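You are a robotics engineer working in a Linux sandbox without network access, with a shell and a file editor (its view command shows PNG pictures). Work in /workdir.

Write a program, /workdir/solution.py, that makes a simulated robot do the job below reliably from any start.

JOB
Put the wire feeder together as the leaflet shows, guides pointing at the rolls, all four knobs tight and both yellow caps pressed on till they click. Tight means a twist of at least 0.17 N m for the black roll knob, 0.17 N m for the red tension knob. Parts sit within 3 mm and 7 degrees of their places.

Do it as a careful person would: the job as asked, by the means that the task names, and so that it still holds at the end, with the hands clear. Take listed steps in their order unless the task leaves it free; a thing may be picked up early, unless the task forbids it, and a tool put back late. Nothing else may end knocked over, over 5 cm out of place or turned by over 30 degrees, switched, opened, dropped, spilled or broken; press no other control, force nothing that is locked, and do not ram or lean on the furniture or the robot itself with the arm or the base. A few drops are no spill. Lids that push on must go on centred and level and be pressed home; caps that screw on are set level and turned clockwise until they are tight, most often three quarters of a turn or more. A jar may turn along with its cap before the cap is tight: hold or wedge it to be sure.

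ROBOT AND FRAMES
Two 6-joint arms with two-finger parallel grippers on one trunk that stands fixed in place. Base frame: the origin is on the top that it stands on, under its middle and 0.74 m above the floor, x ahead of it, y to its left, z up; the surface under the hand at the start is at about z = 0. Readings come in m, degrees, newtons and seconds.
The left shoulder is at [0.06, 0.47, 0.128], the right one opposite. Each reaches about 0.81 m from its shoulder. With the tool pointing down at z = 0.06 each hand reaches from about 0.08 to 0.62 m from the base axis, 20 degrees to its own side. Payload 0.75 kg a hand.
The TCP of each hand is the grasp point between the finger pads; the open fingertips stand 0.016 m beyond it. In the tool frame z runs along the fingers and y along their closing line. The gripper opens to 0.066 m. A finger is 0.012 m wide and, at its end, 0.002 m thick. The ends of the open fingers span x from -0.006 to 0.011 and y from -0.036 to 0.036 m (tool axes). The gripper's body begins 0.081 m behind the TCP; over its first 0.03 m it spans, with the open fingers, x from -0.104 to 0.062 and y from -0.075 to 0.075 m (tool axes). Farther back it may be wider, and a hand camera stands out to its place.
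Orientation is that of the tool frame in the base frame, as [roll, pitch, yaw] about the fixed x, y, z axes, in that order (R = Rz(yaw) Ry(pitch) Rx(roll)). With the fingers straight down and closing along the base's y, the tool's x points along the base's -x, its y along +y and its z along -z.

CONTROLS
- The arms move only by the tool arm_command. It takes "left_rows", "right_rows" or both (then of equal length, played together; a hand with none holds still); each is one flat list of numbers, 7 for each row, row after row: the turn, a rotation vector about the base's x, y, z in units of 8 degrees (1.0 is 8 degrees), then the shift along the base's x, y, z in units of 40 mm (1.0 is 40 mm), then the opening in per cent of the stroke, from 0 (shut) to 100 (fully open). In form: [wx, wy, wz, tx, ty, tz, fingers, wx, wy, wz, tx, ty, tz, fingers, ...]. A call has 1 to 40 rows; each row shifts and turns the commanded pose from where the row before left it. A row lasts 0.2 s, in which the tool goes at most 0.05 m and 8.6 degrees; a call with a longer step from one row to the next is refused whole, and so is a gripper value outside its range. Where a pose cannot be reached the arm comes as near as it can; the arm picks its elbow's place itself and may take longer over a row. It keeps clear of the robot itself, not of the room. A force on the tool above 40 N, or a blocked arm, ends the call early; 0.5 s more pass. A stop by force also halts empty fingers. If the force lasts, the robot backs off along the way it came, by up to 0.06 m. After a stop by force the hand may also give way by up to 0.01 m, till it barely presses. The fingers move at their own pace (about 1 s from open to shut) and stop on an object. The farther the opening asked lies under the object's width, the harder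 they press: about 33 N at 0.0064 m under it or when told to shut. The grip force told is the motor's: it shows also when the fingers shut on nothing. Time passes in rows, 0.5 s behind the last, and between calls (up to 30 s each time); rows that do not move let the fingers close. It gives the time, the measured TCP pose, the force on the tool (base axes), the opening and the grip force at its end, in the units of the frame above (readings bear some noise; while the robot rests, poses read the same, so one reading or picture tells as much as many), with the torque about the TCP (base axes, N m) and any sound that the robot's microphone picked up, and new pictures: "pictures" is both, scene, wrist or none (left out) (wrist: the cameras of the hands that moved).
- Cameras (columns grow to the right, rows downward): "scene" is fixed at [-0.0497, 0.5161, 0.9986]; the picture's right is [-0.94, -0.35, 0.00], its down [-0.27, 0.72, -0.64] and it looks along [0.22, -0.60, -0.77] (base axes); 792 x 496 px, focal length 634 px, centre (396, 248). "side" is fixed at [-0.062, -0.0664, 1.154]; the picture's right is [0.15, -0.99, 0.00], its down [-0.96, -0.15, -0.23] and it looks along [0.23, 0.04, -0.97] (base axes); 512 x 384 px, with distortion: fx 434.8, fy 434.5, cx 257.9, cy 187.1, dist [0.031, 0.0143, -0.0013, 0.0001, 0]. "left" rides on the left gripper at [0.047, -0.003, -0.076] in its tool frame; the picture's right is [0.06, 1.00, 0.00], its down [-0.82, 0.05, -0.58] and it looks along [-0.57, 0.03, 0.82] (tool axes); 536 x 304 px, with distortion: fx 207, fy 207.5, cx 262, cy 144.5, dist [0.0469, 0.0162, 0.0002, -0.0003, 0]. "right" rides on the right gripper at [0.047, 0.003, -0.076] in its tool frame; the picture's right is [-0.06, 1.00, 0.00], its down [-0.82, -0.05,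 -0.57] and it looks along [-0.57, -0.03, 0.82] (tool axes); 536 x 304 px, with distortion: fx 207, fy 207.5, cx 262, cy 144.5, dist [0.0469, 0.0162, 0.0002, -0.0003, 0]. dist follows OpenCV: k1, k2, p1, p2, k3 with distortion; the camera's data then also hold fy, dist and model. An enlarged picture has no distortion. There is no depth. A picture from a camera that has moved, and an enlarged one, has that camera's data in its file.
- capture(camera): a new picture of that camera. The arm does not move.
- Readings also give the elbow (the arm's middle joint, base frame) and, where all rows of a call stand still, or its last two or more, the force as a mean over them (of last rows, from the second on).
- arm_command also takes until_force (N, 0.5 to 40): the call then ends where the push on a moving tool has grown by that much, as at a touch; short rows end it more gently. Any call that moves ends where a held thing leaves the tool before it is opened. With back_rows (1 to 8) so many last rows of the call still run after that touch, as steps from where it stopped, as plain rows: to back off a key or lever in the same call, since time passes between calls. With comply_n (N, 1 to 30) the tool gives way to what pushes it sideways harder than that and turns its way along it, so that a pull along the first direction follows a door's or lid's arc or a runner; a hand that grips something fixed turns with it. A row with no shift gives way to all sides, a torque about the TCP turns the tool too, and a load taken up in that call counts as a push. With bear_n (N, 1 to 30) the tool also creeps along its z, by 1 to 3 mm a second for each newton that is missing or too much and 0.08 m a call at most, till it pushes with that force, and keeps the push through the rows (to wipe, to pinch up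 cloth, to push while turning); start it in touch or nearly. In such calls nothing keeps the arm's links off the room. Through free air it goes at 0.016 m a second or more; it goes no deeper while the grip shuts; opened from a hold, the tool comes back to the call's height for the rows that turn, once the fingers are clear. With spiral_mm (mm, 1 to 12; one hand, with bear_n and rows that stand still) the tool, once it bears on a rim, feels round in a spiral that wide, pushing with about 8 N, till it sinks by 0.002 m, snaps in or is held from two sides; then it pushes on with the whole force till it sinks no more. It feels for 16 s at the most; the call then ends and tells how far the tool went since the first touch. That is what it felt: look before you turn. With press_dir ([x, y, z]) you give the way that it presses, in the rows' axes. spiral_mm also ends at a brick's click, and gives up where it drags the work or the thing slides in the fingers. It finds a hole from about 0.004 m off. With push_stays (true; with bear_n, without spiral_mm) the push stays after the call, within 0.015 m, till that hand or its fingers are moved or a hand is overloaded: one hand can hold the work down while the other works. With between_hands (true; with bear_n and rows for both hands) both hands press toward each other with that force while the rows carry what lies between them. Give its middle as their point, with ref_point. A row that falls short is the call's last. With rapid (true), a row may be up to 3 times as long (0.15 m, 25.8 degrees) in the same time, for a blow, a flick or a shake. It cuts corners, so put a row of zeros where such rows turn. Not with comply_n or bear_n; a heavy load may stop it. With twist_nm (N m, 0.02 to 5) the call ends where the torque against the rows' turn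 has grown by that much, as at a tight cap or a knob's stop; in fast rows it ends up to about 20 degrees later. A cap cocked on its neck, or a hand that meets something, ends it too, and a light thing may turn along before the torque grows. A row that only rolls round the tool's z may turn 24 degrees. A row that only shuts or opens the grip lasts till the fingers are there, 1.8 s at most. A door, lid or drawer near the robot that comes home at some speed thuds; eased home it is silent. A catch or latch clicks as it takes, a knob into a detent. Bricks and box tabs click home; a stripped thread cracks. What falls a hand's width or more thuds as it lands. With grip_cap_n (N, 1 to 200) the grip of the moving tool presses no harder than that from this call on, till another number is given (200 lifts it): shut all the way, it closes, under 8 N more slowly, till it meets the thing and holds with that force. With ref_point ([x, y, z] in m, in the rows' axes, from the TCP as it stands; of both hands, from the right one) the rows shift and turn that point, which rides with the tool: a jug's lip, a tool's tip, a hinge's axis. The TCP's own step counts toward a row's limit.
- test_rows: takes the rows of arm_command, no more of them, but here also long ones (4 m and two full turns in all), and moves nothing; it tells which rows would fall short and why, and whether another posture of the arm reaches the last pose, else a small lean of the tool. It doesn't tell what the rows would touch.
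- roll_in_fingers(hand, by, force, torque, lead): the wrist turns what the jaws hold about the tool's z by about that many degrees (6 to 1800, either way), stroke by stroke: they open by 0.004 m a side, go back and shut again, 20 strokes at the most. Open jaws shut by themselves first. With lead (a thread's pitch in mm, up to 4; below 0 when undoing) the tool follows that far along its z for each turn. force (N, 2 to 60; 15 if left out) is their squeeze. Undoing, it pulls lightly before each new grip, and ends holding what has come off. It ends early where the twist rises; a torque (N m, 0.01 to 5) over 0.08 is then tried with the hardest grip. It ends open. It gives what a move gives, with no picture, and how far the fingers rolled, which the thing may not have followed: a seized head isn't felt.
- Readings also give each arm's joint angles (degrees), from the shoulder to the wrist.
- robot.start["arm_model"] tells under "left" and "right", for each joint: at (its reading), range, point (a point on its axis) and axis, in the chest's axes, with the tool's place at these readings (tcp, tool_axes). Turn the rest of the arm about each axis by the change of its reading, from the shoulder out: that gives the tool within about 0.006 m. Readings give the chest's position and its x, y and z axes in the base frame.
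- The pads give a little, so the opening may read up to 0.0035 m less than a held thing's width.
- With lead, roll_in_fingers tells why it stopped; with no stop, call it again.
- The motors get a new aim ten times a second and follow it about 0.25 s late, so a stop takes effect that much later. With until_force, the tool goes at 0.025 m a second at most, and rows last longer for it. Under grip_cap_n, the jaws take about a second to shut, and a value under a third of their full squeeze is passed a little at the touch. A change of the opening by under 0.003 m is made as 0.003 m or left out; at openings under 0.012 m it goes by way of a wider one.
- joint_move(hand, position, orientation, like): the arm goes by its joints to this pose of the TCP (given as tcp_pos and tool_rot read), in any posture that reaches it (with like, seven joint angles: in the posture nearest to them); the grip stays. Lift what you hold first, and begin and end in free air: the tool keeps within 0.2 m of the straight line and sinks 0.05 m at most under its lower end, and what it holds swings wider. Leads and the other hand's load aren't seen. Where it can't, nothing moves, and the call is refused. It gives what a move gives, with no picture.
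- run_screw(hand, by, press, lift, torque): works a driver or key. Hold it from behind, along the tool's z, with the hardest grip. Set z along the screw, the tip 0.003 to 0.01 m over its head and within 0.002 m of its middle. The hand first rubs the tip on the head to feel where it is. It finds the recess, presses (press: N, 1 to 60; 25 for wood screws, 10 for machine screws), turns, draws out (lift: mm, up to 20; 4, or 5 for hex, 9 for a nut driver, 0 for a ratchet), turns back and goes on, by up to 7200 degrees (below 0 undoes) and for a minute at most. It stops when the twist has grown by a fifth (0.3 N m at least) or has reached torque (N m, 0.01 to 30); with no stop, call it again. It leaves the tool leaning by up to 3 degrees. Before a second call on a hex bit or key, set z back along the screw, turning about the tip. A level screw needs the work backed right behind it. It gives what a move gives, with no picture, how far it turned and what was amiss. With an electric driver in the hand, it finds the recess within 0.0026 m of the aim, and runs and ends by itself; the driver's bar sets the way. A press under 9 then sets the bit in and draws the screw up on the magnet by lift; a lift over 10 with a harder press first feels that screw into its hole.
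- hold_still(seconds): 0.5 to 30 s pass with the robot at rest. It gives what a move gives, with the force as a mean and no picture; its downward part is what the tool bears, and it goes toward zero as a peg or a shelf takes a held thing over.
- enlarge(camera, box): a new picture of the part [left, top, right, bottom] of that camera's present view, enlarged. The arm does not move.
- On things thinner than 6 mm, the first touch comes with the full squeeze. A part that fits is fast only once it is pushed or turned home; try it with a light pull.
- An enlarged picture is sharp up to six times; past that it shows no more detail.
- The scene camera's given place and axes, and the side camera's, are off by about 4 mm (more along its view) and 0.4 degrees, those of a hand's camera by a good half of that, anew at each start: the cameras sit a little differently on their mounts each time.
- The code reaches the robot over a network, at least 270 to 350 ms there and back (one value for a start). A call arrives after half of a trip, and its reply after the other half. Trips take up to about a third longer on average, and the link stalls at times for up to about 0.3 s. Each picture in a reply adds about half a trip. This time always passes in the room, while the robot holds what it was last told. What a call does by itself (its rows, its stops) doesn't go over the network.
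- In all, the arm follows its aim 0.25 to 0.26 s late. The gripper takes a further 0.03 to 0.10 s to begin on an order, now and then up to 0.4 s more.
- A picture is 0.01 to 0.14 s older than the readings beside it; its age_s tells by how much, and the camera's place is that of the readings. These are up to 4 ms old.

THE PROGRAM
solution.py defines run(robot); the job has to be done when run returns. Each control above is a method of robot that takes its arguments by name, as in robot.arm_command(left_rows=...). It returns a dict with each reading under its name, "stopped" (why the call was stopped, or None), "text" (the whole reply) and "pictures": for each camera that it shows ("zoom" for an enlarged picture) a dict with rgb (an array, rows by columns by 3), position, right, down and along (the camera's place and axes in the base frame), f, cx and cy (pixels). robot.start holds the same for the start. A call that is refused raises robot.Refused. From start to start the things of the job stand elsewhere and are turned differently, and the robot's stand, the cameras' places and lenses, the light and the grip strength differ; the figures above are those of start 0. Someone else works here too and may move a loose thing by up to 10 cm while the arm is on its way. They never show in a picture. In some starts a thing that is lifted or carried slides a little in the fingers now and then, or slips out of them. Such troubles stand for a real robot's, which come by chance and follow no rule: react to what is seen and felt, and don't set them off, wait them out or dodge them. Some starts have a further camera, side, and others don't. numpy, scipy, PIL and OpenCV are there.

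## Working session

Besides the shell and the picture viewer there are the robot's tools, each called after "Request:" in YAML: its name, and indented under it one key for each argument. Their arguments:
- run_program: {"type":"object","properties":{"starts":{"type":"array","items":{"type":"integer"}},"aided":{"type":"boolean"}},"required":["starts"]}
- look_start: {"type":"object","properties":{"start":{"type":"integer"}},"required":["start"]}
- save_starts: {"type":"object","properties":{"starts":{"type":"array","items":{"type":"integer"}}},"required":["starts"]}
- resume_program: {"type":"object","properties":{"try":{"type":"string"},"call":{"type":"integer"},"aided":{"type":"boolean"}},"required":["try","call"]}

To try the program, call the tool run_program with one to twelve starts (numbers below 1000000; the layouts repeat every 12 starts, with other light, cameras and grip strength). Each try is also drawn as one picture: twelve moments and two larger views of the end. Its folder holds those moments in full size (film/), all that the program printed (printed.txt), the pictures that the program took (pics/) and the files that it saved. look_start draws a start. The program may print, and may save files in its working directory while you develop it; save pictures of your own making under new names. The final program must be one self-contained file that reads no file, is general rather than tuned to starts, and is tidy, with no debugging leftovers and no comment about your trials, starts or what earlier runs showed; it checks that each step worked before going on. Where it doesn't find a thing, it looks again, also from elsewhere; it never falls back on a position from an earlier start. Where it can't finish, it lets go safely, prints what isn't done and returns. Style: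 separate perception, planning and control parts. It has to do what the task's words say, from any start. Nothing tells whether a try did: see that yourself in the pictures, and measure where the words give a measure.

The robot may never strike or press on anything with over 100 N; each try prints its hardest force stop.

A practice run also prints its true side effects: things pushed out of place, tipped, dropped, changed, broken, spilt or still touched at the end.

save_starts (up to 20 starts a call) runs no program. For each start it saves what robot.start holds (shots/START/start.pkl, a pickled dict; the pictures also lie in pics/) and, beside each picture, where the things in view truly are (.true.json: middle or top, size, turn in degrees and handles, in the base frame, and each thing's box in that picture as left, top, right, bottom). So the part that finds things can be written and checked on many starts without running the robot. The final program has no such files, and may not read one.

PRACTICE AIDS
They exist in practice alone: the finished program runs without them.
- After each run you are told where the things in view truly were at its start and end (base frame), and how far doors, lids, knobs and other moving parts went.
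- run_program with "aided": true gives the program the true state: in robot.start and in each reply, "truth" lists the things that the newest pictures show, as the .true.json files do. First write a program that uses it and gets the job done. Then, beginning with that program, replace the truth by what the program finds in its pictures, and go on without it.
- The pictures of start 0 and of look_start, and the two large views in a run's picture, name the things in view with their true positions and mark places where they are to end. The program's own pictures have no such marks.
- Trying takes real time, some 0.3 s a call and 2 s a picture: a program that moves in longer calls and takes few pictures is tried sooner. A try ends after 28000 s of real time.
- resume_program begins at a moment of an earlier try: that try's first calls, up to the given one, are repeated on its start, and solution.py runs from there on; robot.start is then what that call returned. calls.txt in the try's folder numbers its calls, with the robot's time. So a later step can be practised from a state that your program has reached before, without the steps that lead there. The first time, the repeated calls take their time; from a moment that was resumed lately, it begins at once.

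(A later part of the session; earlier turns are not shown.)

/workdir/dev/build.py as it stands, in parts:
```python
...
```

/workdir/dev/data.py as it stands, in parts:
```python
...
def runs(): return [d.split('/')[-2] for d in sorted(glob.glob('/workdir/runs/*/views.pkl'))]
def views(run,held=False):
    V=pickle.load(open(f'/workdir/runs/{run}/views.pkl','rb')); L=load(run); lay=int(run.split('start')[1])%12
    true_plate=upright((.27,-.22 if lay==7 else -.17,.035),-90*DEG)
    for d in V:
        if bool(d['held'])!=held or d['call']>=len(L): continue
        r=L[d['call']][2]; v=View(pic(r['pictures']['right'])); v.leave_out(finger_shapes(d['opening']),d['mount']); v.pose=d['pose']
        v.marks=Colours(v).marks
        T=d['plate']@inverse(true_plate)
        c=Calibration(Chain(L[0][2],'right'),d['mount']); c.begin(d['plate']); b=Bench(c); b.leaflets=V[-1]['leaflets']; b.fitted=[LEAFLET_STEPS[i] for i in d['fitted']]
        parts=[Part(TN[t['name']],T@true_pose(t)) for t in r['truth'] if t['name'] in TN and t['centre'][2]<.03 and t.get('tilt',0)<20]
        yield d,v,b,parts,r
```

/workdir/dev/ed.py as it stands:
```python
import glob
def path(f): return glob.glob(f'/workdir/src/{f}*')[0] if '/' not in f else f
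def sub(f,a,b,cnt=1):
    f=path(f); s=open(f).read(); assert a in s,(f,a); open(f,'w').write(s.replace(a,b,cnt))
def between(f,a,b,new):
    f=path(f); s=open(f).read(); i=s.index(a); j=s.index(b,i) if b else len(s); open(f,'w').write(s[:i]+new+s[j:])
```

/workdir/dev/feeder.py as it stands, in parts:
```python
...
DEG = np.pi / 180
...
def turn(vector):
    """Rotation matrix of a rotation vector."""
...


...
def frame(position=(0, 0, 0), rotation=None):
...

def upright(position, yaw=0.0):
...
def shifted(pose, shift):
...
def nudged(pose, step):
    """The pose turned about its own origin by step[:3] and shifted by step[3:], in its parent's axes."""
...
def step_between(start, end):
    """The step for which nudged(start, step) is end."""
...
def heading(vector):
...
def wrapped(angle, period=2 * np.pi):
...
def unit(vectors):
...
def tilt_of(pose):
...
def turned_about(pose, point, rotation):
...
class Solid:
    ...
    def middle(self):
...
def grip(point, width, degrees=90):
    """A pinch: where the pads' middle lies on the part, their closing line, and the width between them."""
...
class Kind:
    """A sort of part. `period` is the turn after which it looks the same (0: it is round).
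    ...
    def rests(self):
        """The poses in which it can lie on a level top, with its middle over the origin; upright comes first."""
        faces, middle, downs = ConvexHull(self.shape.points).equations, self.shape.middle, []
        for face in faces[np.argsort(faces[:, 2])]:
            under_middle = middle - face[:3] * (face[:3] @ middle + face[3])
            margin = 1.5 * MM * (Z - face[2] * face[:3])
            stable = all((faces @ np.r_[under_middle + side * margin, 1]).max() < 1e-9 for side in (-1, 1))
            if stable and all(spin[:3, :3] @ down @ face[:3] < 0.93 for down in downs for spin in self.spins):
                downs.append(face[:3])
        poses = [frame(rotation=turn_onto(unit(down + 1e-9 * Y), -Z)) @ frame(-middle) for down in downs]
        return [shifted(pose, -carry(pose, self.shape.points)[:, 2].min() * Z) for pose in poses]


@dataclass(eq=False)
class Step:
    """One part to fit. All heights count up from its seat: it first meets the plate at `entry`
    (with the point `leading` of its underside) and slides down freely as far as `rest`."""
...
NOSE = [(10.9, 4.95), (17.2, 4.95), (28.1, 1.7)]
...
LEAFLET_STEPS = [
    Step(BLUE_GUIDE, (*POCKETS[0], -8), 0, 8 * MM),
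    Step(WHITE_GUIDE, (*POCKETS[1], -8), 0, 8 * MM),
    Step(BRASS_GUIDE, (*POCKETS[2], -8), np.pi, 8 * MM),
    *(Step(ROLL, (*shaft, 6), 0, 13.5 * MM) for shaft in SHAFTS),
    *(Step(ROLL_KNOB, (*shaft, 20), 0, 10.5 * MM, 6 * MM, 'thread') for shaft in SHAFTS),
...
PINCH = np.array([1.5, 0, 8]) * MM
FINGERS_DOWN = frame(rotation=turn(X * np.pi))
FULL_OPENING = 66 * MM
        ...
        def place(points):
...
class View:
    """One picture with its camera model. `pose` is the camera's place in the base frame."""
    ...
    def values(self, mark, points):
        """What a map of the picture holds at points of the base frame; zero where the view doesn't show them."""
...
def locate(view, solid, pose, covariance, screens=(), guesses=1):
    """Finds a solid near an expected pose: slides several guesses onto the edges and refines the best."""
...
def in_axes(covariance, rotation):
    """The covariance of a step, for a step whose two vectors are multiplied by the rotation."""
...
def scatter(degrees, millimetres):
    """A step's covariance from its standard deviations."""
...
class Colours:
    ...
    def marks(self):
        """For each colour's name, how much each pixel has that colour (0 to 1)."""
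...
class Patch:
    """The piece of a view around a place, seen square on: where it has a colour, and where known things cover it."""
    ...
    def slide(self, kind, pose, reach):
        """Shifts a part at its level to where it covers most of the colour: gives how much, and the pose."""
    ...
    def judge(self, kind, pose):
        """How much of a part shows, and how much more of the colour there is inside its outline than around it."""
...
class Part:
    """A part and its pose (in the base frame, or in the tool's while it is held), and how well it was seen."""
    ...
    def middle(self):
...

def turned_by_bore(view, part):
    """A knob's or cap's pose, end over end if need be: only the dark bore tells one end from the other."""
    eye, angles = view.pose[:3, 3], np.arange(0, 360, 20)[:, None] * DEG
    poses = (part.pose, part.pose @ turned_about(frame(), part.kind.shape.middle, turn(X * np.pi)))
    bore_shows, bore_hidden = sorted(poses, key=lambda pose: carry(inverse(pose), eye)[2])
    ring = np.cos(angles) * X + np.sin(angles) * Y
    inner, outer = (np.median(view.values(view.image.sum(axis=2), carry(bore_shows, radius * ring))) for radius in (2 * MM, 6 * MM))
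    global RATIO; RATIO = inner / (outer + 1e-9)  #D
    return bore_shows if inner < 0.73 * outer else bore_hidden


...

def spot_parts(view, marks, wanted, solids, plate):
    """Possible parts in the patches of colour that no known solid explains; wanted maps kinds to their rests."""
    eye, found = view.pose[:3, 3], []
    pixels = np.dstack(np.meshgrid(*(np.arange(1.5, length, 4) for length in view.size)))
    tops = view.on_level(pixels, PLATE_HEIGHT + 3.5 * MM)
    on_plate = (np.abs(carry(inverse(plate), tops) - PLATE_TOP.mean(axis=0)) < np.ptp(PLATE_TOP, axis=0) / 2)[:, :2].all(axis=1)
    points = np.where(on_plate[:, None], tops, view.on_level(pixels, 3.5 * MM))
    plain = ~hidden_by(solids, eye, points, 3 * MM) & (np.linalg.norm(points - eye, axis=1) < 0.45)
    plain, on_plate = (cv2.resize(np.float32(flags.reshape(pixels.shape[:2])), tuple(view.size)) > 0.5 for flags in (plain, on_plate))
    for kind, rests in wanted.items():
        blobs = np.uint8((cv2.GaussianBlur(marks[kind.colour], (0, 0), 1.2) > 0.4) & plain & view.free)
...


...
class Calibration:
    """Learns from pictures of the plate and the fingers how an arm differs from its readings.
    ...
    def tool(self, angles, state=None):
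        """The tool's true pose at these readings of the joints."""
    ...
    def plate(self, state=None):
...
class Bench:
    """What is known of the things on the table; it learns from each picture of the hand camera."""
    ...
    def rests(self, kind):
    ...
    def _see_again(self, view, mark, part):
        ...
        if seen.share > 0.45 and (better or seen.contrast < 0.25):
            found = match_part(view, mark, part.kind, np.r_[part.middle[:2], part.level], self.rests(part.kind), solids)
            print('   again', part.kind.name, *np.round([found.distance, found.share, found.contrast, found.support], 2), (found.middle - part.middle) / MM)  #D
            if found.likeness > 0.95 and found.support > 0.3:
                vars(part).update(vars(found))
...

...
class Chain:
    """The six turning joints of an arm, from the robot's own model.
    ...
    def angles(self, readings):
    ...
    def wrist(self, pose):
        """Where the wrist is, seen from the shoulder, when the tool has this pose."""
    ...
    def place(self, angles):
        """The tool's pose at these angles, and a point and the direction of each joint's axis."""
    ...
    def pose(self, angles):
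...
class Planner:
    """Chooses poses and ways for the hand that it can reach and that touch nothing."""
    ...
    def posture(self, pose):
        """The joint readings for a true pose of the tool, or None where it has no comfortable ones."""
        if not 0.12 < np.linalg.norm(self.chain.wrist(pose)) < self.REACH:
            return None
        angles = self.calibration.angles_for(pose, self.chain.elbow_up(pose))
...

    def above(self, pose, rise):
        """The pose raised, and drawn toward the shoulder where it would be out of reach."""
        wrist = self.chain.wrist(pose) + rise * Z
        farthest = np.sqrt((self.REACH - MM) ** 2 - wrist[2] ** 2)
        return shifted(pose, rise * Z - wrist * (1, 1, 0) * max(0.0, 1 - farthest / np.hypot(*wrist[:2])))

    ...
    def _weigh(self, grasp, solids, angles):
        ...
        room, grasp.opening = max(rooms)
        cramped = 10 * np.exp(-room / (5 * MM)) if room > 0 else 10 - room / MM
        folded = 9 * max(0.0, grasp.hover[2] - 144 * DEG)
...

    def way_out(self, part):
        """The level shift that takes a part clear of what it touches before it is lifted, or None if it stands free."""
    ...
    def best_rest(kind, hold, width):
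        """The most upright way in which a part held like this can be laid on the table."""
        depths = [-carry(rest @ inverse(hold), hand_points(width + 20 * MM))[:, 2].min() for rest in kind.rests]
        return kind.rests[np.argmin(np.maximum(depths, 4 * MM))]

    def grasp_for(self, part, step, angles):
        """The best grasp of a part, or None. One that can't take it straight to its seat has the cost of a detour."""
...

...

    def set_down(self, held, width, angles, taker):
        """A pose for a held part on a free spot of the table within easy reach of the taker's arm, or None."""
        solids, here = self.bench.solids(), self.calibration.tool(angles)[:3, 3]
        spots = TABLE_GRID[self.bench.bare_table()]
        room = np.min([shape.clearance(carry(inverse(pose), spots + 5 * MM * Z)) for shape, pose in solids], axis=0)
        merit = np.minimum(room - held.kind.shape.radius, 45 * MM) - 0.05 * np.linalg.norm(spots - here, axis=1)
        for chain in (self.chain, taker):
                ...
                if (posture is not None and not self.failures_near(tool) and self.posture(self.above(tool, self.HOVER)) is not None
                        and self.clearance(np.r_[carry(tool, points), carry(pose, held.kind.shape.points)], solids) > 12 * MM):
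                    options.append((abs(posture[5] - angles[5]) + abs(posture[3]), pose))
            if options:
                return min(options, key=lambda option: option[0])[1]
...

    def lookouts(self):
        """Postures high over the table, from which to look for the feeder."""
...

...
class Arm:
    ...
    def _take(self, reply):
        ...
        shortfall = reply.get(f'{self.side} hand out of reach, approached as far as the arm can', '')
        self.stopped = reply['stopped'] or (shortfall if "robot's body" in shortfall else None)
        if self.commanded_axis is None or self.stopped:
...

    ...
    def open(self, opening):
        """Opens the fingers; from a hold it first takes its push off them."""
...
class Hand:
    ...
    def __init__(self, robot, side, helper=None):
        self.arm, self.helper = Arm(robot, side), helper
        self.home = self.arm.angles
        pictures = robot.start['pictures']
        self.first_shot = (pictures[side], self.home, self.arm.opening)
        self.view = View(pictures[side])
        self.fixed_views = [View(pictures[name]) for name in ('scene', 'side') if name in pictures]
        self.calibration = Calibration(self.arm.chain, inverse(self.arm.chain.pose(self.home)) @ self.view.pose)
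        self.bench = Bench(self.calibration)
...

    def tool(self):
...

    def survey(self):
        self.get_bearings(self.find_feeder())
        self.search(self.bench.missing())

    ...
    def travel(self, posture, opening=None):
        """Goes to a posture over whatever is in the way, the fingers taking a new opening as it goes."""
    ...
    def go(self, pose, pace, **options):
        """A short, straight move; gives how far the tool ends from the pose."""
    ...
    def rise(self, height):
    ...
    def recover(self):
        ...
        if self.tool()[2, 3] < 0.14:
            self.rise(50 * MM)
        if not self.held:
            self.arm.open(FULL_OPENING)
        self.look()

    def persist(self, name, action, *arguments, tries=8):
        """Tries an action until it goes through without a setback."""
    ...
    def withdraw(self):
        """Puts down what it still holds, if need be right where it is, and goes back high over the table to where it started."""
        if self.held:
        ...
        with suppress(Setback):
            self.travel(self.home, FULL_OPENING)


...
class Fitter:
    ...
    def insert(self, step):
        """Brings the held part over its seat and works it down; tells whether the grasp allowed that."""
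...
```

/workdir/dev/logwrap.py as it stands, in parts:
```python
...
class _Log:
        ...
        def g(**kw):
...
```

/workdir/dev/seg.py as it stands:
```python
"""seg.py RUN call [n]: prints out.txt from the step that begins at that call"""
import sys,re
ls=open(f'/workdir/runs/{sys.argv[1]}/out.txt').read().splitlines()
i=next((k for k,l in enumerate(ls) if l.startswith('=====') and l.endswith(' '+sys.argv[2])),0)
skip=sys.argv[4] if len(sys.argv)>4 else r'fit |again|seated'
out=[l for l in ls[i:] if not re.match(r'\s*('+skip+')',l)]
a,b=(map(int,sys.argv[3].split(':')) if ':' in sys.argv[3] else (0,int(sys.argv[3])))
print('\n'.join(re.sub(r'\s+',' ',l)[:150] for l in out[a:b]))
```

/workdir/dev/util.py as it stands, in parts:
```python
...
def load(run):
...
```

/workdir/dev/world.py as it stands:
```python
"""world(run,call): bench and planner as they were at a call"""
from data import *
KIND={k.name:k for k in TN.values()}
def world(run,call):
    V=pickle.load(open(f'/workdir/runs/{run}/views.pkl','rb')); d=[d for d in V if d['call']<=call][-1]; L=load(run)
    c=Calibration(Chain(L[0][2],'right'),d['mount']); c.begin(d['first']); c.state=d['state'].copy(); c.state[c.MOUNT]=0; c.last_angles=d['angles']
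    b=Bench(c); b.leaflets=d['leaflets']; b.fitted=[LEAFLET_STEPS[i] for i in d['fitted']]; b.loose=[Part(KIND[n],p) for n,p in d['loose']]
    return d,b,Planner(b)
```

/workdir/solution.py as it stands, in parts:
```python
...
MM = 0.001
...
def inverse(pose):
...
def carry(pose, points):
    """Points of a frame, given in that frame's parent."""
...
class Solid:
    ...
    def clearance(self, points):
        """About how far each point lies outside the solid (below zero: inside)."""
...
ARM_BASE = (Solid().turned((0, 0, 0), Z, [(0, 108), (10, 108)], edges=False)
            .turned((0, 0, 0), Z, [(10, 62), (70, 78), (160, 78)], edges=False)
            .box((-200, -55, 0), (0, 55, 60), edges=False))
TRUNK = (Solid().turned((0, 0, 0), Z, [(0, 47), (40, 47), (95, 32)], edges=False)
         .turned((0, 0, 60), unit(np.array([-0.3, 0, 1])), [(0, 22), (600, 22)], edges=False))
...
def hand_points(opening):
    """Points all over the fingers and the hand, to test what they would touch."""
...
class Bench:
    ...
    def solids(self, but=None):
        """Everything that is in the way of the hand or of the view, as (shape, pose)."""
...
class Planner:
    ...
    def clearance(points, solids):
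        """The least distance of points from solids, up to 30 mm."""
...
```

```bash
cd /workdir; python3 dev/seg.py 013_start18 37 40 'fit |seated|no fit' | cut -c1-130; echo; python3 dev/seg.py 012_start6 37 30 'fit |seated|no fit' | cut -c1-130; ls tmp | head -50; grep -n "spare_grips = " -r tmp/src_* runs/013_start18/*.py 2>/dev/null | head
```

```text
===== white guide (middle) call 37
 again brass guide 0.19 0.84 0.88 0.63 [ 1.2 -0.6 0. ]
 again white guide 0.15 0.73 0.73 0.73 [ 0.2 -0.4 0. ]
 grasp [324.9 -31.9 31.1] lean 22 q [ 61.4 52.9 36.8 -5.3 111.7 33.2] open 20.0 cost 12.98
 t=103.5 miss [-0.3 0.3 -0.1] [-0.7 0.3 -1.2] F [0.2 0.1 1.8]
 t=105.7 miss [-0.6 0.1 -0. ] [-1.5 -1.9 -8. ] F [ 2.7 4.5 -0.2]
white guide (middle): the fingers did not get down beside the part
 SETBACK at call 41
 t=108.8 miss [ 0. 0.2 -0.2] [1.9 3.1 2.3] F [ 0.1 0.4 -3.2]
 again brass guide 0.19 1.0 0.86 0.63 [ 0.1 -0.3 0. ]
 again white guide 0.15 0.91 0.8 0.81 [ 0.5 -1.3 0. ]
===== white guide (middle) call 45
 NO GRASP [310.4 -43.7 14.9] 0.0
 search ['white guide']
 NEW white guide 0.26 0.92 0.85 0.78 [310.2 -44. 14.9] 0
 NO GRASP [310.2 -44. 14.9] 0.0
white guide (middle): no such part was found where the hand can take it
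 SETBACK at call 47
 NEW white guide 0.26 0.92 0.86 0.76 [310.3 -44.1 14.9] 0
===== white guide (middle) call 50
 NO GRASP [310.3 -44.1 14.9] 0.0
 search ['white guide']
 search ['white guide']
 search ['white guide']
 again red tension knob 0.36 1.0 0.72 0.75 [-2.5 -0.3 0. ]
 again yellow cap 0.33 1.0 0.61 0.75 [-1.5 -1. 0. ]
 search ['white guide']
 search ['white guide']
 again black roll knob 0.34 1.0 0.74 0.8 [ 0.1 -1.7 0. ]
 NEW white guide 0.25 0.82 0.86 0.77 [309.9 -43.9 14.9] 0
 NO GRASP [309.9 -43.9 14.9] 0.0
white guide (middle): no such part was found where the hand can take it
 SETBACK at call 60
 NEW white guide 0.25 0.83 0.87 0.79 [310. -43.7 14.9] 0
===== white guide (middle) call 63
 NO GRASP [310. -43.7 14.9] 0.0
 search ['white guide']
 search ['white guide']
 search ['white guide']
 search ['white guide']

 leaflet [ 596.9 -178.2 0. ] -83.24541142419444 0.9628121546570824
 leaflet [556.5 332.8 0. ] -91.66403958501496 0.47277056679991525
 search ['black roll knob', 'pressure arm', 'yellow cap']
 search ['black roll knob', 'pressure arm', 'yellow cap']
 search ['black roll knob', 'pressure arm', 'yellow cap']
 search ['black roll knob', 'yellow cap']
 search ['yellow cap']
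 search ['yellow cap']
===== blue guide (inlet side) call 22
 grasp [97.5 46.2 29. ] lean 0 q [ 84.5 35.7 66.1 3.3 79.5 149.4] open 30.0 cost 1.21
 t=61.1 miss [-0.2 0. -0.3] [ 2.7 0.6 -0.2] F [-0.2 1.3 1.3]
 t=63.3 miss [ 0.4 -0.1 0. ] [-1.2 -0.6 0.1] F [0.6 0.2 1.7]
 width 12.9 25.7
 t=66.8 miss [-0.7 -0. 0. ] [ 0.7 1.6 -4.4] F [ 1.5 -0.7 -2.7]
 held 0.62 184 [-0.2 0.4 -0.2] [ 0.8 0.1 -1.5]
 t=72.0 miss [ 0.3 -0.1 -0.2] [-1.4 -0.3 2.2] F [-1.9 -1.3 0.5]
 t=73.8 miss [ 0.3 -0. -0.1] [-0. 1.1 1.9] F [1.2 0.4 1.5]
 t=73.8 off seat [-0. 1.2 12.9] tilt 0.3
 t=76.2 off seat [-0. 0.5 -1. ] tilt 0.4
 t=76.2 off seat [-0. 0.5 -1. ] tilt 0.4
 held 0.59 186 [ 0.1 -0.8 0.2] [-0.4 -0.1 0. ]
 t=76.2 off seat [ 0.4 -0.2 -0.6] tilt 0.4
 t=80.3 miss [-1.7 0.8 0.3] [ -3.5 -1.6 -12.9] F [ 0.4 0. -3.3]
===== white guide (middle) call 38
 grasp [327.7 -26.9 32. ] lean 22 q [ 53.7 52.7 36.9 13.6 111.2 -150.4] open 13.4 cost 7.62
 t=102.3 miss [-0.6 0.5 -0.1] [-0.2 -3. -4.3] F [1.2 2.4 0.8]
 t=104.4 miss [-0.1 0. -0.4] [ 0.7 -0.9 1.2] F [-0.4 -1. 1.6]
 width 7.3 25.5
white guide (middle): the part is not in the fingers; trying again
 SETBACK at call 44
a.png
armerr.pkl
b.png
col.pkl
flip.png
hover0.pkl
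hover1.pkl
lk.png
mk.png
near.py
near2.py
plate0.pkl
s0.txt
s1.txt
seat0.pkl
seat1.pkl
sp.py
spot0.pkl
spot1.pkl
src_012
src_013
src_014
tmp/src_012/20_shapes.py:111:    spare_grips = (grip((15, 0, 24), 10), grip(((front - back) / 2, 0, 21), front + back, 0))
tmp/src_013/20_shapes.py:114:    spare_grips = (grip((15, 0, 24), 10), grip(((front - back) / 2, 0, 21), front + back, 0))
tmp/src_014/20_shapes.py:115:    spare_grips = (grip((12, 0, 26), 13), grip((-12, 0, 26), 13), grip(((front - back) / 2, 0, 21), front + back, 0))
runs/013_start18/solution.py:365:    spare_grips = (grip((15, 0, 24), 10), grip(((front - back) / 2, 0, 21), front + back, 0))
```

```bash
cd /workdir/dev; python3 lk.py 014_start30 39 41 43 49 51 53
```

```text
37 [277.2 -81.8 103.6] [ 60.2  20.5  85.4   3.1  77.6 151.2]
40 [321.4 -34.3  69.8] [  59.6   48.    45.6    0.3  104.  -147. ]
43 [291.2 -38.2  78.8] [ 69.6  47.4  49.2 -18.7 107.8 131.9]
49 [318.2 -36.   80.4] [  58.8   47.5   44.5    2.6  106.2 -146.8]
51 [290.  -45.2  72.3] [ 68.5  35.2  69.7 -15.6  87.1 114.6]
53 [309.2 -43.5  70.1] [  59.9   32.3   72.5    1.1   78.8 -144.9]
```

View /workdir/tmp/lk.png

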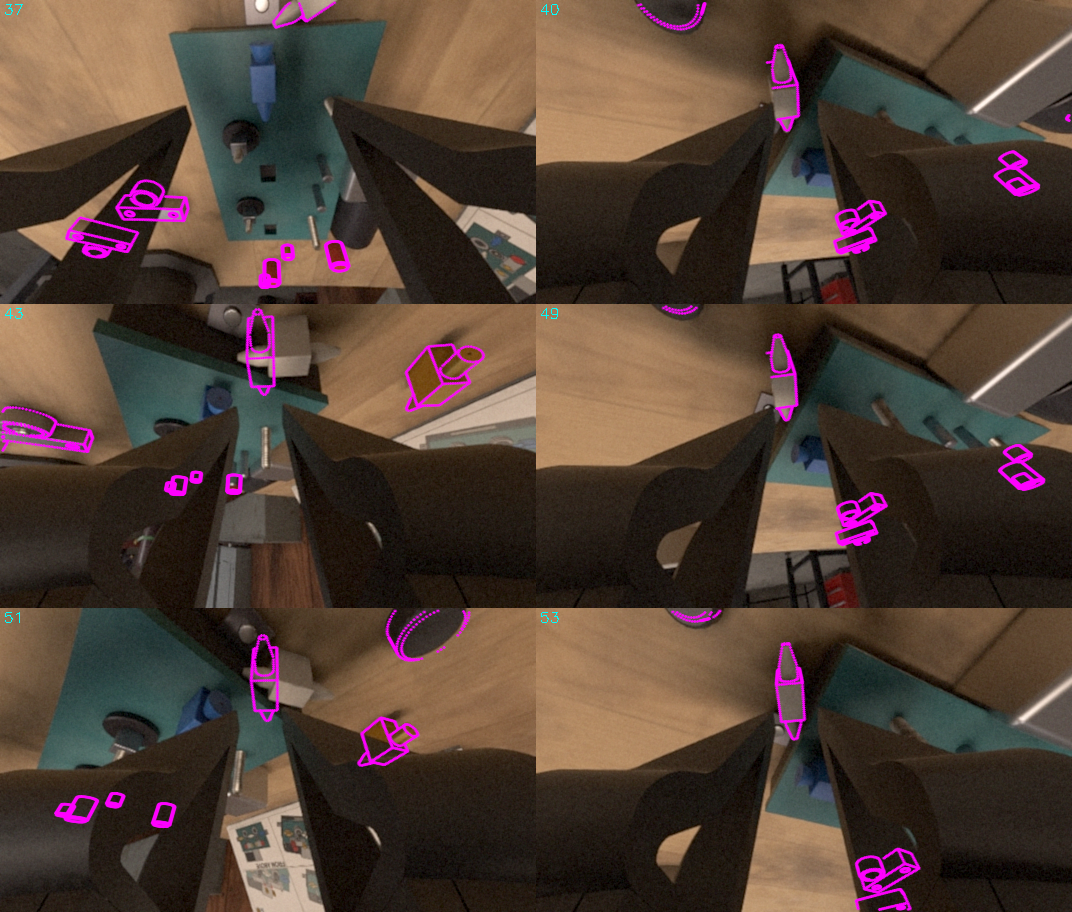

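```bash
cd /workdir/dev; python3 rd.py 014_start30 108 146 white | cut -c1-170; cat > t11.py <<'E'
from world import *
d,b,P=world('014_start30',136)
pts=carry(d['tool'],hand_points(0.038))
print(d['tool'][:3,3]/MM)
for s,p in b.solids():
    c=s.clearance(carry(inverse(p),pts)); 
    if c.min()<0.05: print(p[:3,3]/MM,s is TRUNK,s is ARM_BASE,c.min()/MM,pts[c.argmin()]/MM)
E
python3 t11.py; grep -n "TRUNK =" -A3 ../runs/014_start30/solution.py
```

```text
108 pic [([0.316, -0.028, 0.044], -154.0, 91)]
109 28 [  10.5 -173.3   93.2] [ 73.3  22.2 110.1  42.2  98.6  31.7] [-0.1, 0.7, 1.4] 0.0547  
110 pic [([-0.006, -0.183, 0.069], -61.0, 3)]
111 6 [   9.9 -178.3   56.7] [ 74.   24.3 112.8  40.1  91.4  27.3] [1.2, 2.1, 1.1] 0.0547  
112 5 [   8.7 -177.2   46.5] [ 74.3  25.6 112.9  40.1  89.9  26.9] [0.2, -2.8, 16.4] 0.0547  
113 5 [   8.6 -177.6   46.9] [ 74.3  25.6 112.9  40.1  90.1  26.7] [1.9, 1.1, 6.4] 0.0547  
114 2 [   8.6 -177.6   46.9] [ 74.3  25.6 112.9  40.1  90.1  26.7] [1.5, 1.2, 5.8] 0.0547  
115 1 [   8.6 -177.7   47. ] [ 74.3  25.6 112.9  40.1  90.1  26.6] [1.0, 1.8, 5.9] 0.066  
116 6 [   8.7 -180.4   99.1] [ 74.3  19.1 111.3  40.2  97.5  31.9] [0.1, -1.0, -3.1] 0.066  
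117 1 [   8.7 -180.2   99.3] [ 74.3  19.1 111.3  40.2  97.5  31.9] [-0.3, -0.1, -3.2] 0.066  
118 pic [([0.004, -0.202, 0.018], -59.0, 47)]
119 20 [   4.5 -214.6   75.1] [ 99.7  -8.9 130.9   3.9  59.6 -19.7] [1.1, 1.1, 2.5] 0.0377  
120 pic [([0.004, -0.202, 0.018], -59.0, 47)]
121 5 [   5.4 -210.5   54.1] [ 99.7  -5.6 132.2   3.5  55.1 -19.5] [0.7, 1.6, 2.5] 0.0377  
122 7 [   6.5 -210.4   32.1] [ 99.7  -2.8 134.4   3.4  49.6 -19.4] [-0.4, -0.2, 3.1] 0.0377  
123 2 [   6.5 -210.9   31.4] [ 99.7  -2.7 134.5   3.4  49.6 -19.4] [0.5, 0.3, 4.0] 0.0129  
124 5 [   6.4 -211.6   74.5] [ 99.6  -8.7 130.9   3.2  59.  -19. ] [0.3, -0.6, -2.2] 0.0129  
125 pic [([0.005, -0.201, 0.061], -59.0, 47)]
126 8 [ -23.9 -190.7   71.5] [109.4  25.6  97.4  -4.1 103.1  -7.9] [1.5, -4.4, -0.3] 0.0129  
127 pic [([-0.022, -0.187, 0.055], -60.0, 2)]
128 5 [ -23.4 -191.5   49.7] [109.5  28.2  98.2  -4.1 100.4  -6.7] [-0.5, 0.4, 1.8] 0.0129  
129 6 [ -22.8 -193.8   32.7] [109.5  30.4  98.9  -4.1  98.4  -6.5] [-0.1, 0.4, 0.7] 0.0129  
130 5 [ -22.7 -193.9   31.1] [109.5  30.5  99.   -4.1  98.1  -6.5] [-0.2, 1.0, 10.6] 0.0129  
131 2 [ -22.6 -194.    31.2] [109.5  30.5  99.   -4.1  98.2  -6.5] [-1.2, 1.3, 5.2] 0.0129  
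132 1 [ -22.4 -194.1   31.1] [109.5  30.5  99.   -4.2  98.2  -6.3] [-0.1, 0.9, 1.0] 0.0337  
133 6 [ -21.8 -195.    83.4] [109.4  25.1  96.8  -4.3 106.5  -7.9] [-0.4, -1.1, -3.2] 0.0337  
134 1 [ -21.9 -194.5   84.5] [109.4  25.1  96.7  -4.3 106.7  -7.9] [0.4, -1.3, -2.4] 0.066  
135 pic [([-0.02, -0.191, 0.015], -60.0, 0)]
136 9 [ -19.2 -198.8   74.2] [104.1  -5.3 127.2   3.5  59.3 -14.8] [-1.0, 3.8, 0.2] 0.0377  
137 pic [([-0.02, -0.191, 0.015], -60.0, 0)]
138 5 [ -19.9 -196.1   52.9] [104.2  -2.2 128.5   3.6  55.1 -14.5] [-0.1, 1.0, 1.8] 0.0377  
139 7 [ -18.2 -195.7   29.8] [104.1   0.9 130.4   3.3  50.1 -14.6] [0.0, 1.0, 2.7] 0.0377  
140 2 [ -18.1 -196.    29.6] [104.1   0.9 130.4   3.3  50.1 -14.6] [-0.2, -0.4, 3.3] 0.0129  
141 5 [ -19.1 -195.3   72.3] [104.3  -4.3 126.5   2.9  59.3 -13.9] [0.2, -0.1, -3.7] 0.0129  
142 pic [([-0.019, -0.189, 0.057], -60.0, 0)]
143 16 [ 264.5 -170.8   95. ] [ 54.2   7.1 107.3   2.9  67.6 -34.4] [0.8, 0.1, 2.1] 0.0129  
144 pic [([0.266, -0.168, 0.082], -90.0, 0)]
145 4 [ 269.  -171.5   77. ] [ 53.6   8.8 108.7   2.9  64.4 -34.6] [1.7, 1.7, 1.1] 0.0129  
[ -16.5 -187.4   79.3]
[0. 0. 0.] True False 15.445613492892956 [-83.5  -2.7 208.7]
[ -14.4 -191.4    0. ] False False 35.86382383640189 [ -27.8 -205.7   66.7]
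413:TRUNK = (Solid().turned((0, 0, 0), Z, [(0, 47), (40, 47), (95, 32)], edges=False)
414-         .turned((0, 0, 60), unit(np.array([-0.3, 0, 1])), [(0, 22), (600, 22)], edges=False))
415-
416-
```

```bash
cd /workdir/dev; ls; grep -l "hover" *.py; cat t_hover.py 2>/dev/null; cat aid.py; cat t8.py
```

```text
aid.py
armerr0.py
armerr1.py
build.py
cmdtrack.py
colplot.py
colstat.py
data.py
drop.py
e1.py
e14.py
e15.py
e16.py
e17.py
e18.py
e19.py
e2.py
e3.py
e4.py
e5.py
e6.py
ed.py
exp.py
feeder.py
fing.py
fing2.py
fric.py
hv.py
jumps.py
lag.py
lag2.py
lag3.py
layouts.py
lever1.py
lk.py
logwrap.py
map.py
mk.py
mover.py
offline.py
parts0.py
plan_test.py
plate0.py
plate1.py
plate2.py
rd.py
replay.py
scan1.py
scan2.py
seat1.py
seat2.py
seatstat.py
seg.py
shapecal.py
show.py
slide.py
slide2.py
spot1.py
spot2.py
spot3.py
stub.py
sum.py
t1.py
t10.py
t11.py
t2.py
t3.py
t4.py
t5.py
t6.py
t7.py
t8.py
t9.py
track.py
util.py
vv.py
world.py
e14.py
feeder.py
plan_test.py
scan1.py
scan2.py
t6.py
TN={'blue wire guide':BLUE_GUIDE,'white wire guide':WHITE_GUIDE,'brass wire guide':BRASS_GUIDE,'drive roll':ROLL,'black roll knob':ROLL_KNOB,'pressure arm':LEVER,'yellow pivot cap':CAP,'red tension knob':TENSION_KNOB}
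TOFF={BLUE_GUIDE:(-4,0,0),BRASS_GUIDE:(-2.5,0,0),LEVER:(0,16.5,0)}
def true_pose(t): return upright((*t['centre'][:2],0),t.get('yaw',0)*DEG)@frame(np.array(TOFF.get(TN[t['name']],(0,0,0)))*MM)
from data import *
res={}
for run in ['012_start11','012_start6','012_start8','013_start12','013_start21','013_start13','013_start14','013_start15','013_start16']:
  for d,v,b,parts,r in views(run):
    lay=int(run.split('start')[1])%12
    T=d['plate']@inverse(upright((.27,-.22 if lay==7 else -.17,.035),-90*DEG))
    for t in r['truth']:
        k=TN.get(t['name'])
        if k is None or k.period or (t['centre'][2]>.03 and t['tilt']<60): continue
        p=carry(T,t['centre']); dist=np.linalg.norm(p-v.pose[:3,3])
        if dist>.33 or not v.shows(v.pixels_of_base(p),20)[0]: continue
        if t['tilt']<60 and dist>.17 and np.random.rand()>.15: continue
        lev=PLATE_HEIGHT*(p[2]>.03)
        f=match_part(v,v.marks[k.colour],k,np.r_[p[:2],lev],k.rests,b.solids())
        if f.share<.7: continue
        res.setdefault((k.name,round(t['tilt']/90)*90,dist<.17),[]).append((round(float(F.RATIO),2),round(tilt_of(f.pose)/DEG),round(f.likeness,2)))
for k in sorted(res):
    a=np.array(res[k]); print(k,len(a),'ratio',np.percentile(a[:,0]*100,[0,5,50,95,100]),'tilts',Counter(a[:,1].astype(int).tolist()),'like',np.percentile(a[:,2]*100,[0,10,50]))
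for k in TN.values(): print(k.name,[round(tilt_of(p)/DEG) for p in k.rests])
```

```bash
cd /workdir/dev; diff -rq ../src ../tmp/src_014; cat > /tmp/e1.py <<'E'
import sys; sys.path.insert(0,'/workdir/dev')
from ed import *
# A parking
sub('55','''    def lookouts(self):''','''    def parking(self):
        """The posture in which the arm waits, high up and out of the other's way."""
        return self.posture(upright((0.3, self.chain.shoulder[1], 0.28), np.pi) @ FINGERS_DOWN)

    def lookouts(self):''')
sub('65','''        self.home = self.arm.angles
''','')
sub('65','(pictures[side], self.home, self.arm.opening)','(pictures[side], self.arm.angles, self.arm.opening)')
sub('65','inverse(self.arm.chain.pose(self.home))','inverse(self.arm.chain.pose(self.arm.angles))')
sub('65','and goes back high over the table to where it started.','and parks high over the table.')
sub('65','self.travel(self.home, FULL_OPENING)','self.travel(self.planner.parking(), FULL_OPENING)')
sub('65','''    def survey(self):
''','''    def survey(self):
        self.helper.withdraw()
''')
sub('60','''"robot's body" in shortfall''',"'would meet' in shortfall")
# B spins
sub('20','''        return [shifted(pose, -carry(pose, self.shape.points)[:, 2].min() * Z) for pose in poses]
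''','''        return [shifted(pose, -carry(pose, self.shape.points)[:, 2].min() * Z) for pose in poses]

    @cached_property
    def spun_rests(self):
        return np.array([rest @ spin for rest in self.rests for spin in self.spins])
''')
between('55','        depths = [-carry(rest @ inverse(hold)','    def grasp_for','''        heights = carry(inverse(hold), hand_points(width + 20 * MM)) @ kind.spun_rests[:, 2, :3].T + kind.spun_rests[:, 2, 3]
        return kind.spun_rests[np.argmax(np.minimum(heights.min(axis=0), -4 * MM))]

''')
# C
sub('55','''        if not 0.12 < np.linalg.norm(self.chain.wrist(pose)) < self.REACH:
''','''        wrist = self.chain.wrist(pose)
        if not 0.12 < np.linalg.norm(wrist) < self.REACH or TRUNK.clearance(self.chain.shoulder + wrist[None]) < 65 * MM:
''')
sub('55','solids) > 12 * MM):','solids) > 20 * MM):')
sub('65','''            self.rise(50 * MM)
''','''            try:
                self.rise(50 * MM)
            except Setback:
                toward_the_open = unit(self.calibration.plate()[:3, 3] + 0.2 * Z - self.tool()[:3, 3])
                self.go(shifted(self.tool(), 50 * MM * toward_the_open), 0.4)
''')
# G
sub('55','''        """A pose for a held part on a free spot of the table within easy reach of the taker's arm, or None."""
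''','''        """A pose for a held part on a free spot of the table within easy reach of the taker's arm, or None.

        A part that can't be stood up is laid crosswise to that arm, which can then take it from its top end.
        """
''')
sub('55','''                    options.append((abs(posture[5] - angles[5]) + abs(posture[3]), pose))
''','''                    lengthwise = abs(pose[:2, 2] @ unit((spot - taker.shoulder)[:2]))
                    options.append((abs(posture[5] - angles[5]) + abs(posture[3]) + 8 * lengthwise, pose))
''')
# layout 6
sub('55','else 10 - room / MM','else 10 - 4 * room / MM')
between('20','    spare_grips = (grip((12, 0, 26)','NOSE = ','''    spare_grips = (grip((-12, 0, 26), 13), grip((12, 0, 26), 13), grip((18.5, 0, 24), 11), grip(((front - back) / 2, 0, 21), front + back, 0))
    if tail is NOSE:
        return Kind(name, colour, shape, 180 * DEG, [grip((0, 0, 21), 14)], spare_grips[1:])
    return Kind(name, colour, shape, 360 * DEG, [grip((0, 0, 21), 14)], (*spare_grips, grip((3 - back, 0, 24), 2 * tail[-1][1])))


''')
E
python3 /tmp/e1.py && python3 build.py && cat > t6.py <<'E'
from world import *
import time
for run,call,si in (('013_start18',37,1),('014_start30',37,1),('012_start6',38,1)):
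    d,b,P=world(run,call); step=LEAFLET_STEPS[si]; part=[p for p in b.loose if p.kind is step.kind][0]
    print(P.parking()/DEG)
    for k in range(4):
        t=time.time(); g=P.grasp_for(part,step,d['angles']); 
        print(round(time.time()-t,1),'right',round(g.cost,1),g.firm,g.width/MM,g.opening/MM,round(180-tilt_of(g.tool)/DEG),g.hover/DEG,carry(inverse(g.hold),PINCH)/MM,P.way_out(part)/MM); P.shunned.append(g.tool)
L=load(run); st=L[0][2]; ch=Chain(st,'left'); v=View(pic(st['pictures']['left']))
c=Calibration(ch,inverse(ch.pose(ch.rest))@v.pose); print(Planner(Bench(c)).parking()/DEG)
E
python3 t6.py
```

```text
[ -0.6 -22.2 102.1   3.3 101.6   0.8]
5.0 right 9.7 False 11.0 18.0 12 [55.7 43.8 51.9  9.  96.3 28.9] [18.5 -0.  24. ] [4.5 7.8 0. ]
5.2 right 11.2 False 11.0 18.0 12 [55.7 43.8 51.9  9.  96.3 28.9] [18.5 -0.  24. ] [4.5 7.8 0. ]
5.4 right 12.7 False 11.0 18.0 12 [55.7 43.8 51.9  9.  96.3 28.9] [18.5 -0.  24. ] [4.5 7.8 0. ]
6.9 right 14.2 False 11.0 18.0 12 [55.7 43.8 51.9  9.  96.3 28.9] [18.5 -0.  24. ] [4.5 7.8 0. ]
[ -0.7 -22.3 102.2   3.3 101.5   0.8]
6.1 right 9.7 False 11.0 18.0 22 [ 53.8  52.9  37.   13.7 111.   29.6] [18.5 -0.  24. ] [0. 9. 0.]
5.0 right 11.2 False 11.0 18.0 22 [ 53.8  52.9  37.   13.7 111.   29.6] [18.5 -0.  24. ] [0. 9. 0.]
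5.9 right 12.7 False 11.0 18.0 22 [ 53.8  52.9  37.   13.7 111.   29.6] [18.5 -0.  24. ] [0. 9. 0.]
6.1 right 12.9 False 11.0 18.0 16 [ 63.8  31.5  74.5 -12.8  72.4  42.8] [18.5 -0.  24. ] [0. 9. 0.]Traceback (most recent call last):
  File "/workdir/dev/t6.py", line 4, in <module>
    d,b,P=world(run,call); step=LEAFLET_STEPS[si]; part=[p for p in b.loose if p.kind is step.kind][0]
          ~~~~~^^^^^^^^^^
  File "/workdir/dev/world.py", line 6, in world
    c=Calibration(Chain(L[0][2],'right'),d['mount']); c.begin(d['first']); c.state=d['state'].copy(); c.state[c.MOUNT]=0; c.last_angles=d['angles']
                                                              ~^^^^^^^^^
KeyError: 'first'
```

```bash
cd /workdir/dev; cat > /tmp/e2.py <<'E'
import sys; sys.path.insert(0,'/workdir/dev')
from ed import *
between('38','def turned_by_bore','def spot_parts','''def turned_by_bore(view, part, last_pose):
    """A knob's or cap's pose, end over end if need be: only the dark bore tells one end from the other."""
    eye, angles = view.pose[:3, 3], np.arange(0, 360, 20)[:, None] * DEG
    poses = (part.pose, part.pose @ turned_about(frame(), part.kind.shape.middle, turn(X * np.pi)))
    bore_shows, bore_hidden = sorted(poses, key=lambda pose: carry(inverse(pose), eye)[2])
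    if last_pose is not None and unit(carry(inverse(bore_shows), eye))[2] > -0.25:
        return max(poses, key=lambda pose: pose[:3, 2] @ last_pose[:3, 2])
    ring = np.cos(angles) * X + np.sin(angles) * Y
    inner, outer = (np.median(view.values(view.image.sum(axis=2), carry(bore_shows, radius * ring))) for radius in (2 * MM, 6 * MM))
    return bore_shows if inner < 0.73 * outer else bore_hidden


def match_part(view, mark, kind, place, rests, solids, last_pose=None):
    """The part of a kind that best explains the view near a place on a level top.

    Poses are proposed by the colour and by where the part was last seen; its edges then settle them.
    """
    reach = max(12 * MM, 0.4 * kind.shape.radius)
    patch = Patch(view, mark, place + kind.shape.middle[2] * Z, kind.shape.radius + reach, place[2], solids)
    tries = [patch.slide(kind, upright(place, yaw) @ rest, reach) for rest in rests
             for yaw in np.arange(0, 2 * np.pi if tilt_of(rest) > 0.3 else kind.period or 0.1, 15.001 * DEG)]
    tries.sort(key=lambda entry: -entry[0])
    found = [Part(kind, tries[0][1], patch.distance, *patch.judge(kind, tries[0][1]))]
    proposals = [] if last_pose is None else [last_pose]
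    if found[0].share > 0.35 and found[0].contrast > 0.38:
        proposals += [pose for gain, pose in tries[:6 * len(rests)] if gain >= 0.75 * tries[0][0]]
    to_camera = inverse(view.pose)
    screens = [(shape, to_camera @ pose, MM) for shape, pose in patch.near]
    doubt = in_axes(scatter((0.2, 0.2, 6), (2, 2, 0.5)), to_camera[:3, :3])
    for pose in proposals:
        fit = locate(view, kind.shape, to_camera @ pose, doubt, screens)
        pose = nudged(pose, step_between(pose, view.pose @ fit.pose) * (0, 0, 1, 1, 1, 0))
        found.append(Part(kind, pose, patch.distance, *patch.judge(kind, pose), fit.support))
    global FOUND; FOUND = found  #D
    best = max(found, key=lambda part: part.likeness + 0.3 * part.share)
    if len(rests) > 1 and not kind.period:
        best.pose = turned_by_bore(view, best, last_pose)
    return best


''')
sub('45','self.rests(part.kind), solids)','self.rests(part.kind), solids, part.pose)')
E
python3 /tmp/e2.py; python3 build.py; cat > t12.py <<'E'
from data import *
import os
rng=np.random.default_rng(0); rows=[]
R=[r for r in runs() if r>='012'][int(sys.argv[1])::2]
for run in R:
  for d,v,b,parts,r in views(run):
    b.loose=parts
    for p in parts:
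        ahead=carry(inverse(v.pose),p.middle)
        if np.linalg.norm(ahead)>.2 or unit(ahead)[2]<.55: continue
        solids=b.solids(but=p); mark=v.marks[p.kind.colour]
        sh,co=Patch(v,mark,p.middle,p.kind.shape.radius,0,solids).judge(p.kind,p.pose)
        if sh<.45: continue
        for mode in ('true','ghost'):
            last=nudged(p.pose,rng.normal(size=6)*(0,0,4*DEG,1.5*MM,1.5*MM,0))
            so=solids
            if mode=='ghost':
                last=shifted(last,turn(Z*rng.uniform(0,7))@X*rng.uniform(.025,.07))
                if Planner.clearance(carry(last,p.kind.shape.points),solids)<0: continue
                if Patch(v,mark,carry(last,p.kind.shape.middle),p.kind.shape.radius,0,solids).judge(p.kind,last)[0]<.45: continue
            match_part(v,mark,p.kind,np.r_[carry(last,p.kind.shape.middle)[:2],0],p.kind.rests[:1],so,last)
            def err(q):
                return np.linalg.norm(q.middle-p.middle)/MM, abs(wrapped(heading(q.pose[:3,0])-heading(p.pose[:3,0]),p.kind.period))/DEG if p.kind.period else 0
            rows.append((run,d['call'],p.kind.name,mode,sh,co,np.array([(q.share,q.contrast,q.support,*err(q)) for q in F.FOUND])))
pickle.dump(rows,open(f'/workdir/tmp/again{sys.argv[1]}.pkl','wb'))
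E
export OPENBLAS_NUM_THREADS=1; (time python3 t12.py 0) & python3 t12.py 1; wait
```

```text
Traceback (most recent call last):
  File "/workdir/dev/t12.py", line 6, in <module>
    for d,v,b,parts,r in views(run):
                         ~~~~~^^^^^
  File "/workdir/dev/data.py", line 12, in views
    r=L[d['call']][2]; v=View(pic(r['pictures']['right'])); v.leave_out(finger_shapes(d['opening']),d['mount']); v.pose=d['pose']
                                  ~~~~~~~~~~~~~^^^^^^^^^
KeyError: 'right'

real	2m2.865s
user	1m56.611s
sys	0m0.456s
```

```bash
cd /workdir/dev; sed -i "s/if bool(d\['held'\])!=held or d\['call'\]>=len(L): continue/if bool(d['held'])!=held or d['call']>=len(L) or 'right' not in L[d['call']][2]['pictures']: continue/" data.py; export OPENBLAS_NUM_THREADS=1; python3 t12.py 1; cat > t13.py <<'E'
import pickle,numpy as np
from collections import Counter
np.set_printoptions(precision=2,suppress=True,linewidth=200)
rows=sum((pickle.load(open(f'/workdir/tmp/again{i}.pkl','rb')) for i in (0,1)),[])
T=[r for r in rows if r[3]=='true']; G=[r for r in rows if r[3]=='ghost']; print(len(T),len(G))
def pick(a,ws,wsh,bonus,uselast=True):
    m=a[:,1]+ws*a[:,2]+wsh*a[:,0]; m[1]+=bonus if uselast else -9
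    return a[m.argmax()]
def good(q): return q[3]<6 and q[4]<15
for ws,wsh,bonus,ul in ((1,.3,0,False),(1,.3,0,True),(1,.3,.1,True),(1.5,.3,0,True),(1.5,.6,0,True),(2,.6,0,True),(2,1,0,True),(2,.6,0,False)):
    P=[pick(r[6],ws,wsh,bonus,ul) for r in T]
    print(ws,wsh,bonus,ul,'wrong',Counter(r[2] for r,q in zip(T,P) if not good(q)))
P=[pick(r[6],2,.6,0) for r in T]; PG=[pick(r[6],2,.6,0) for r in G]
for name,acc in (('old',lambda q:q[1]+q[2]>.95 and q[2]>.3),('new',lambda q:(q[1]+q[2]>.95 and q[2]>.3) or (q[2]>.6 and q[1]>.15)),('w',lambda q:q[1]+2*q[2]>1.35 and q[2]>.3 and q[1]>.1),('w2',lambda q:q[1]+q[2]>.85 and q[2]>.3)):
    print(name,'true rejected',Counter(r[2] for r,q in zip(T,P) if not acc(q)),'ghost accepted',Counter(r[2] for r,q in zip(G,PG) if acc(q) and not good(q)))
for r,q in zip(T,P):
    if not good(q) or q[1]+q[2]<.95: print(r[:3],round(r[4],2),q,r[6][1])
E
python3 t13.py | cut -c1-220
```

```text
986 605
1 0.3 0 False wrong Counter({'white guide': 11, 'black roll knob': 1})
1 0.3 0 True wrong Counter({'black roll knob': 1})
1 0.3 0.1 True wrong Counter({'black roll knob': 1})
1.5 0.3 0 True wrong Counter({'black roll knob': 1})
1.5 0.6 0 True wrong Counter({'black roll knob': 1})
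2 0.6 0 True wrong Counter({'black roll knob': 1})
2 1 0 True wrong Counter({'black roll knob': 1})
2 0.6 0 False wrong Counter({'white guide': 11, 'black roll knob': 1})
old true rejected Counter({'black roll knob': 1}) ghost accepted Counter({'brass guide': 4, 'pressure arm': 3})
new true rejected Counter({'black roll knob': 1}) ghost accepted Counter({'brass guide': 4, 'pressure arm': 3})
w true rejected Counter({'black roll knob': 2}) ghost accepted Counter({'brass guide': 4, 'pressure arm': 2})
w2 true rejected Counter({'black roll knob': 1}) ghost accepted Counter({'pressure arm': 5, 'brass guide': 4})
('012_start10', 53, 'black roll knob') 0.71 [0.72 0.81 0.81 6.42 0.  ] [0.72 0.81 0.81 6.42 0.  ]
```

```bash
cd /workdir/dev; cat >> t13.py <<'E'
print()
for r in G:
    q=pick(r[6],1,.3,0)
    if q[1]+q[2]>.95 and q[2]>.3 and not good(q): print(r[:3],round(r[4],2),round(r[5],2),q,r[6][1])
for n in sorted({r[2] for r in T}):
    a=np.array([pick(r[6],1,.3,0) for r in T if r[2]==n]); print(n,np.percentile(a[:,1],[0,2,50]),np.percentile(a[:,2],[0,2,50]),np.percentile(a[:,1]+a[:,2],[0,2,50]))
E
python3 t13.py | tail -17 | cut -c1-200
```

```text
('012_start10', 53, 'black roll knob') 0.71 [0.72 0.81 0.81 6.42 0.  ] [0.72 0.81 0.81 6.42 0.  ]

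('012_start10', 47, 'brass guide') 1.0 0.79 [  1.     0.89   0.46  10.75 176.21] [ 1.    0.27  0.27 26.87  9.14]
('012_start3', 43, 'brass guide') 0.88 0.88 [  0.88   0.89   0.48   6.35 178.39] [ 0.99 -0.05  0.08 23.54  5.5 ]
('012_start3', 298, 'pressure arm') 0.85 0.92 [0.86 0.65 0.32 7.43 0.11] [ 0.95  0.14  0.14 32.35  0.16]
('014_start31', 335, 'pressure arm') 0.53 0.88 [  0.8    0.62   0.38  33.19 179.59] [ 0.93  0.05  0.06 32.41  6.34]
('012_start8', 121, 'brass guide') 1.0 0.9 [  1.     0.84   0.37   4.52 177.15] [ 0.79 -0.15  0.14 23.16  1.01]
('013_start22', 14, 'brass guide') 0.49 0.81 [ 0.47  0.75  0.35  9.62 87.93] [ 0.52 -0.03  0.13 25.89  0.63]
('014_start28', 273, 'pressure arm') 0.83 0.94 [  0.83   0.73   0.48  34.22 179.96] [ 0.74  0.05  0.07 44.28  9.1 ]
black roll knob [0.66 0.7  0.86] [0.25 0.35 0.62] [1.   1.15 1.48]
blue guide [0.69 0.77 0.87] [0.54 0.55 0.68] [1.31 1.37 1.56]
brass guide [0.74 0.77 0.9 ] [0.33 0.36 0.52] [1.21 1.25 1.4 ]
drive roll [0.84 0.86 0.94] [0.38 0.41 0.66] [1.35 1.36 1.59]
pressure arm [0.85 0.86 0.92] [0.41 0.47 0.64] [1.31 1.38 1.55]
red tension knob [0.8  0.82 0.89] [0.38 0.44 0.61] [1.27 1.3  1.5 ]
white guide [0.44 0.5  0.89] [0.42 0.56 0.72] [1.2  1.22 1.61]
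yellow cap [0.75 0.82 0.9 ] [0.41 0.43 0.59] [1.3  1.32 1.49]
```

```bash
cd /workdir/dev; cat > /tmp/e3.py <<'E'
import sys; sys.path.insert(0,'/workdir/dev')
from ed import *
sub('45','if found.likeness > 0.95 and found.support > 0.3:','if (found.likeness > 0.95 and found.support > 0.3) or (found.contrast > 0.15 and found.support > 0.6):')
E
python3 /tmp/e3.py; cd ..; python3 dev/build.py dev; rm -rf tmp/src_015; cp -r src tmp/src_015; python3 -c "import ast;ast.parse(open('solution.py').read())"; grep -c DROP solution.py; python3 -m pyflakes dev/feeder.py 2>&1 | head
```

```text
0
python3.13: No module named pyflakes
```

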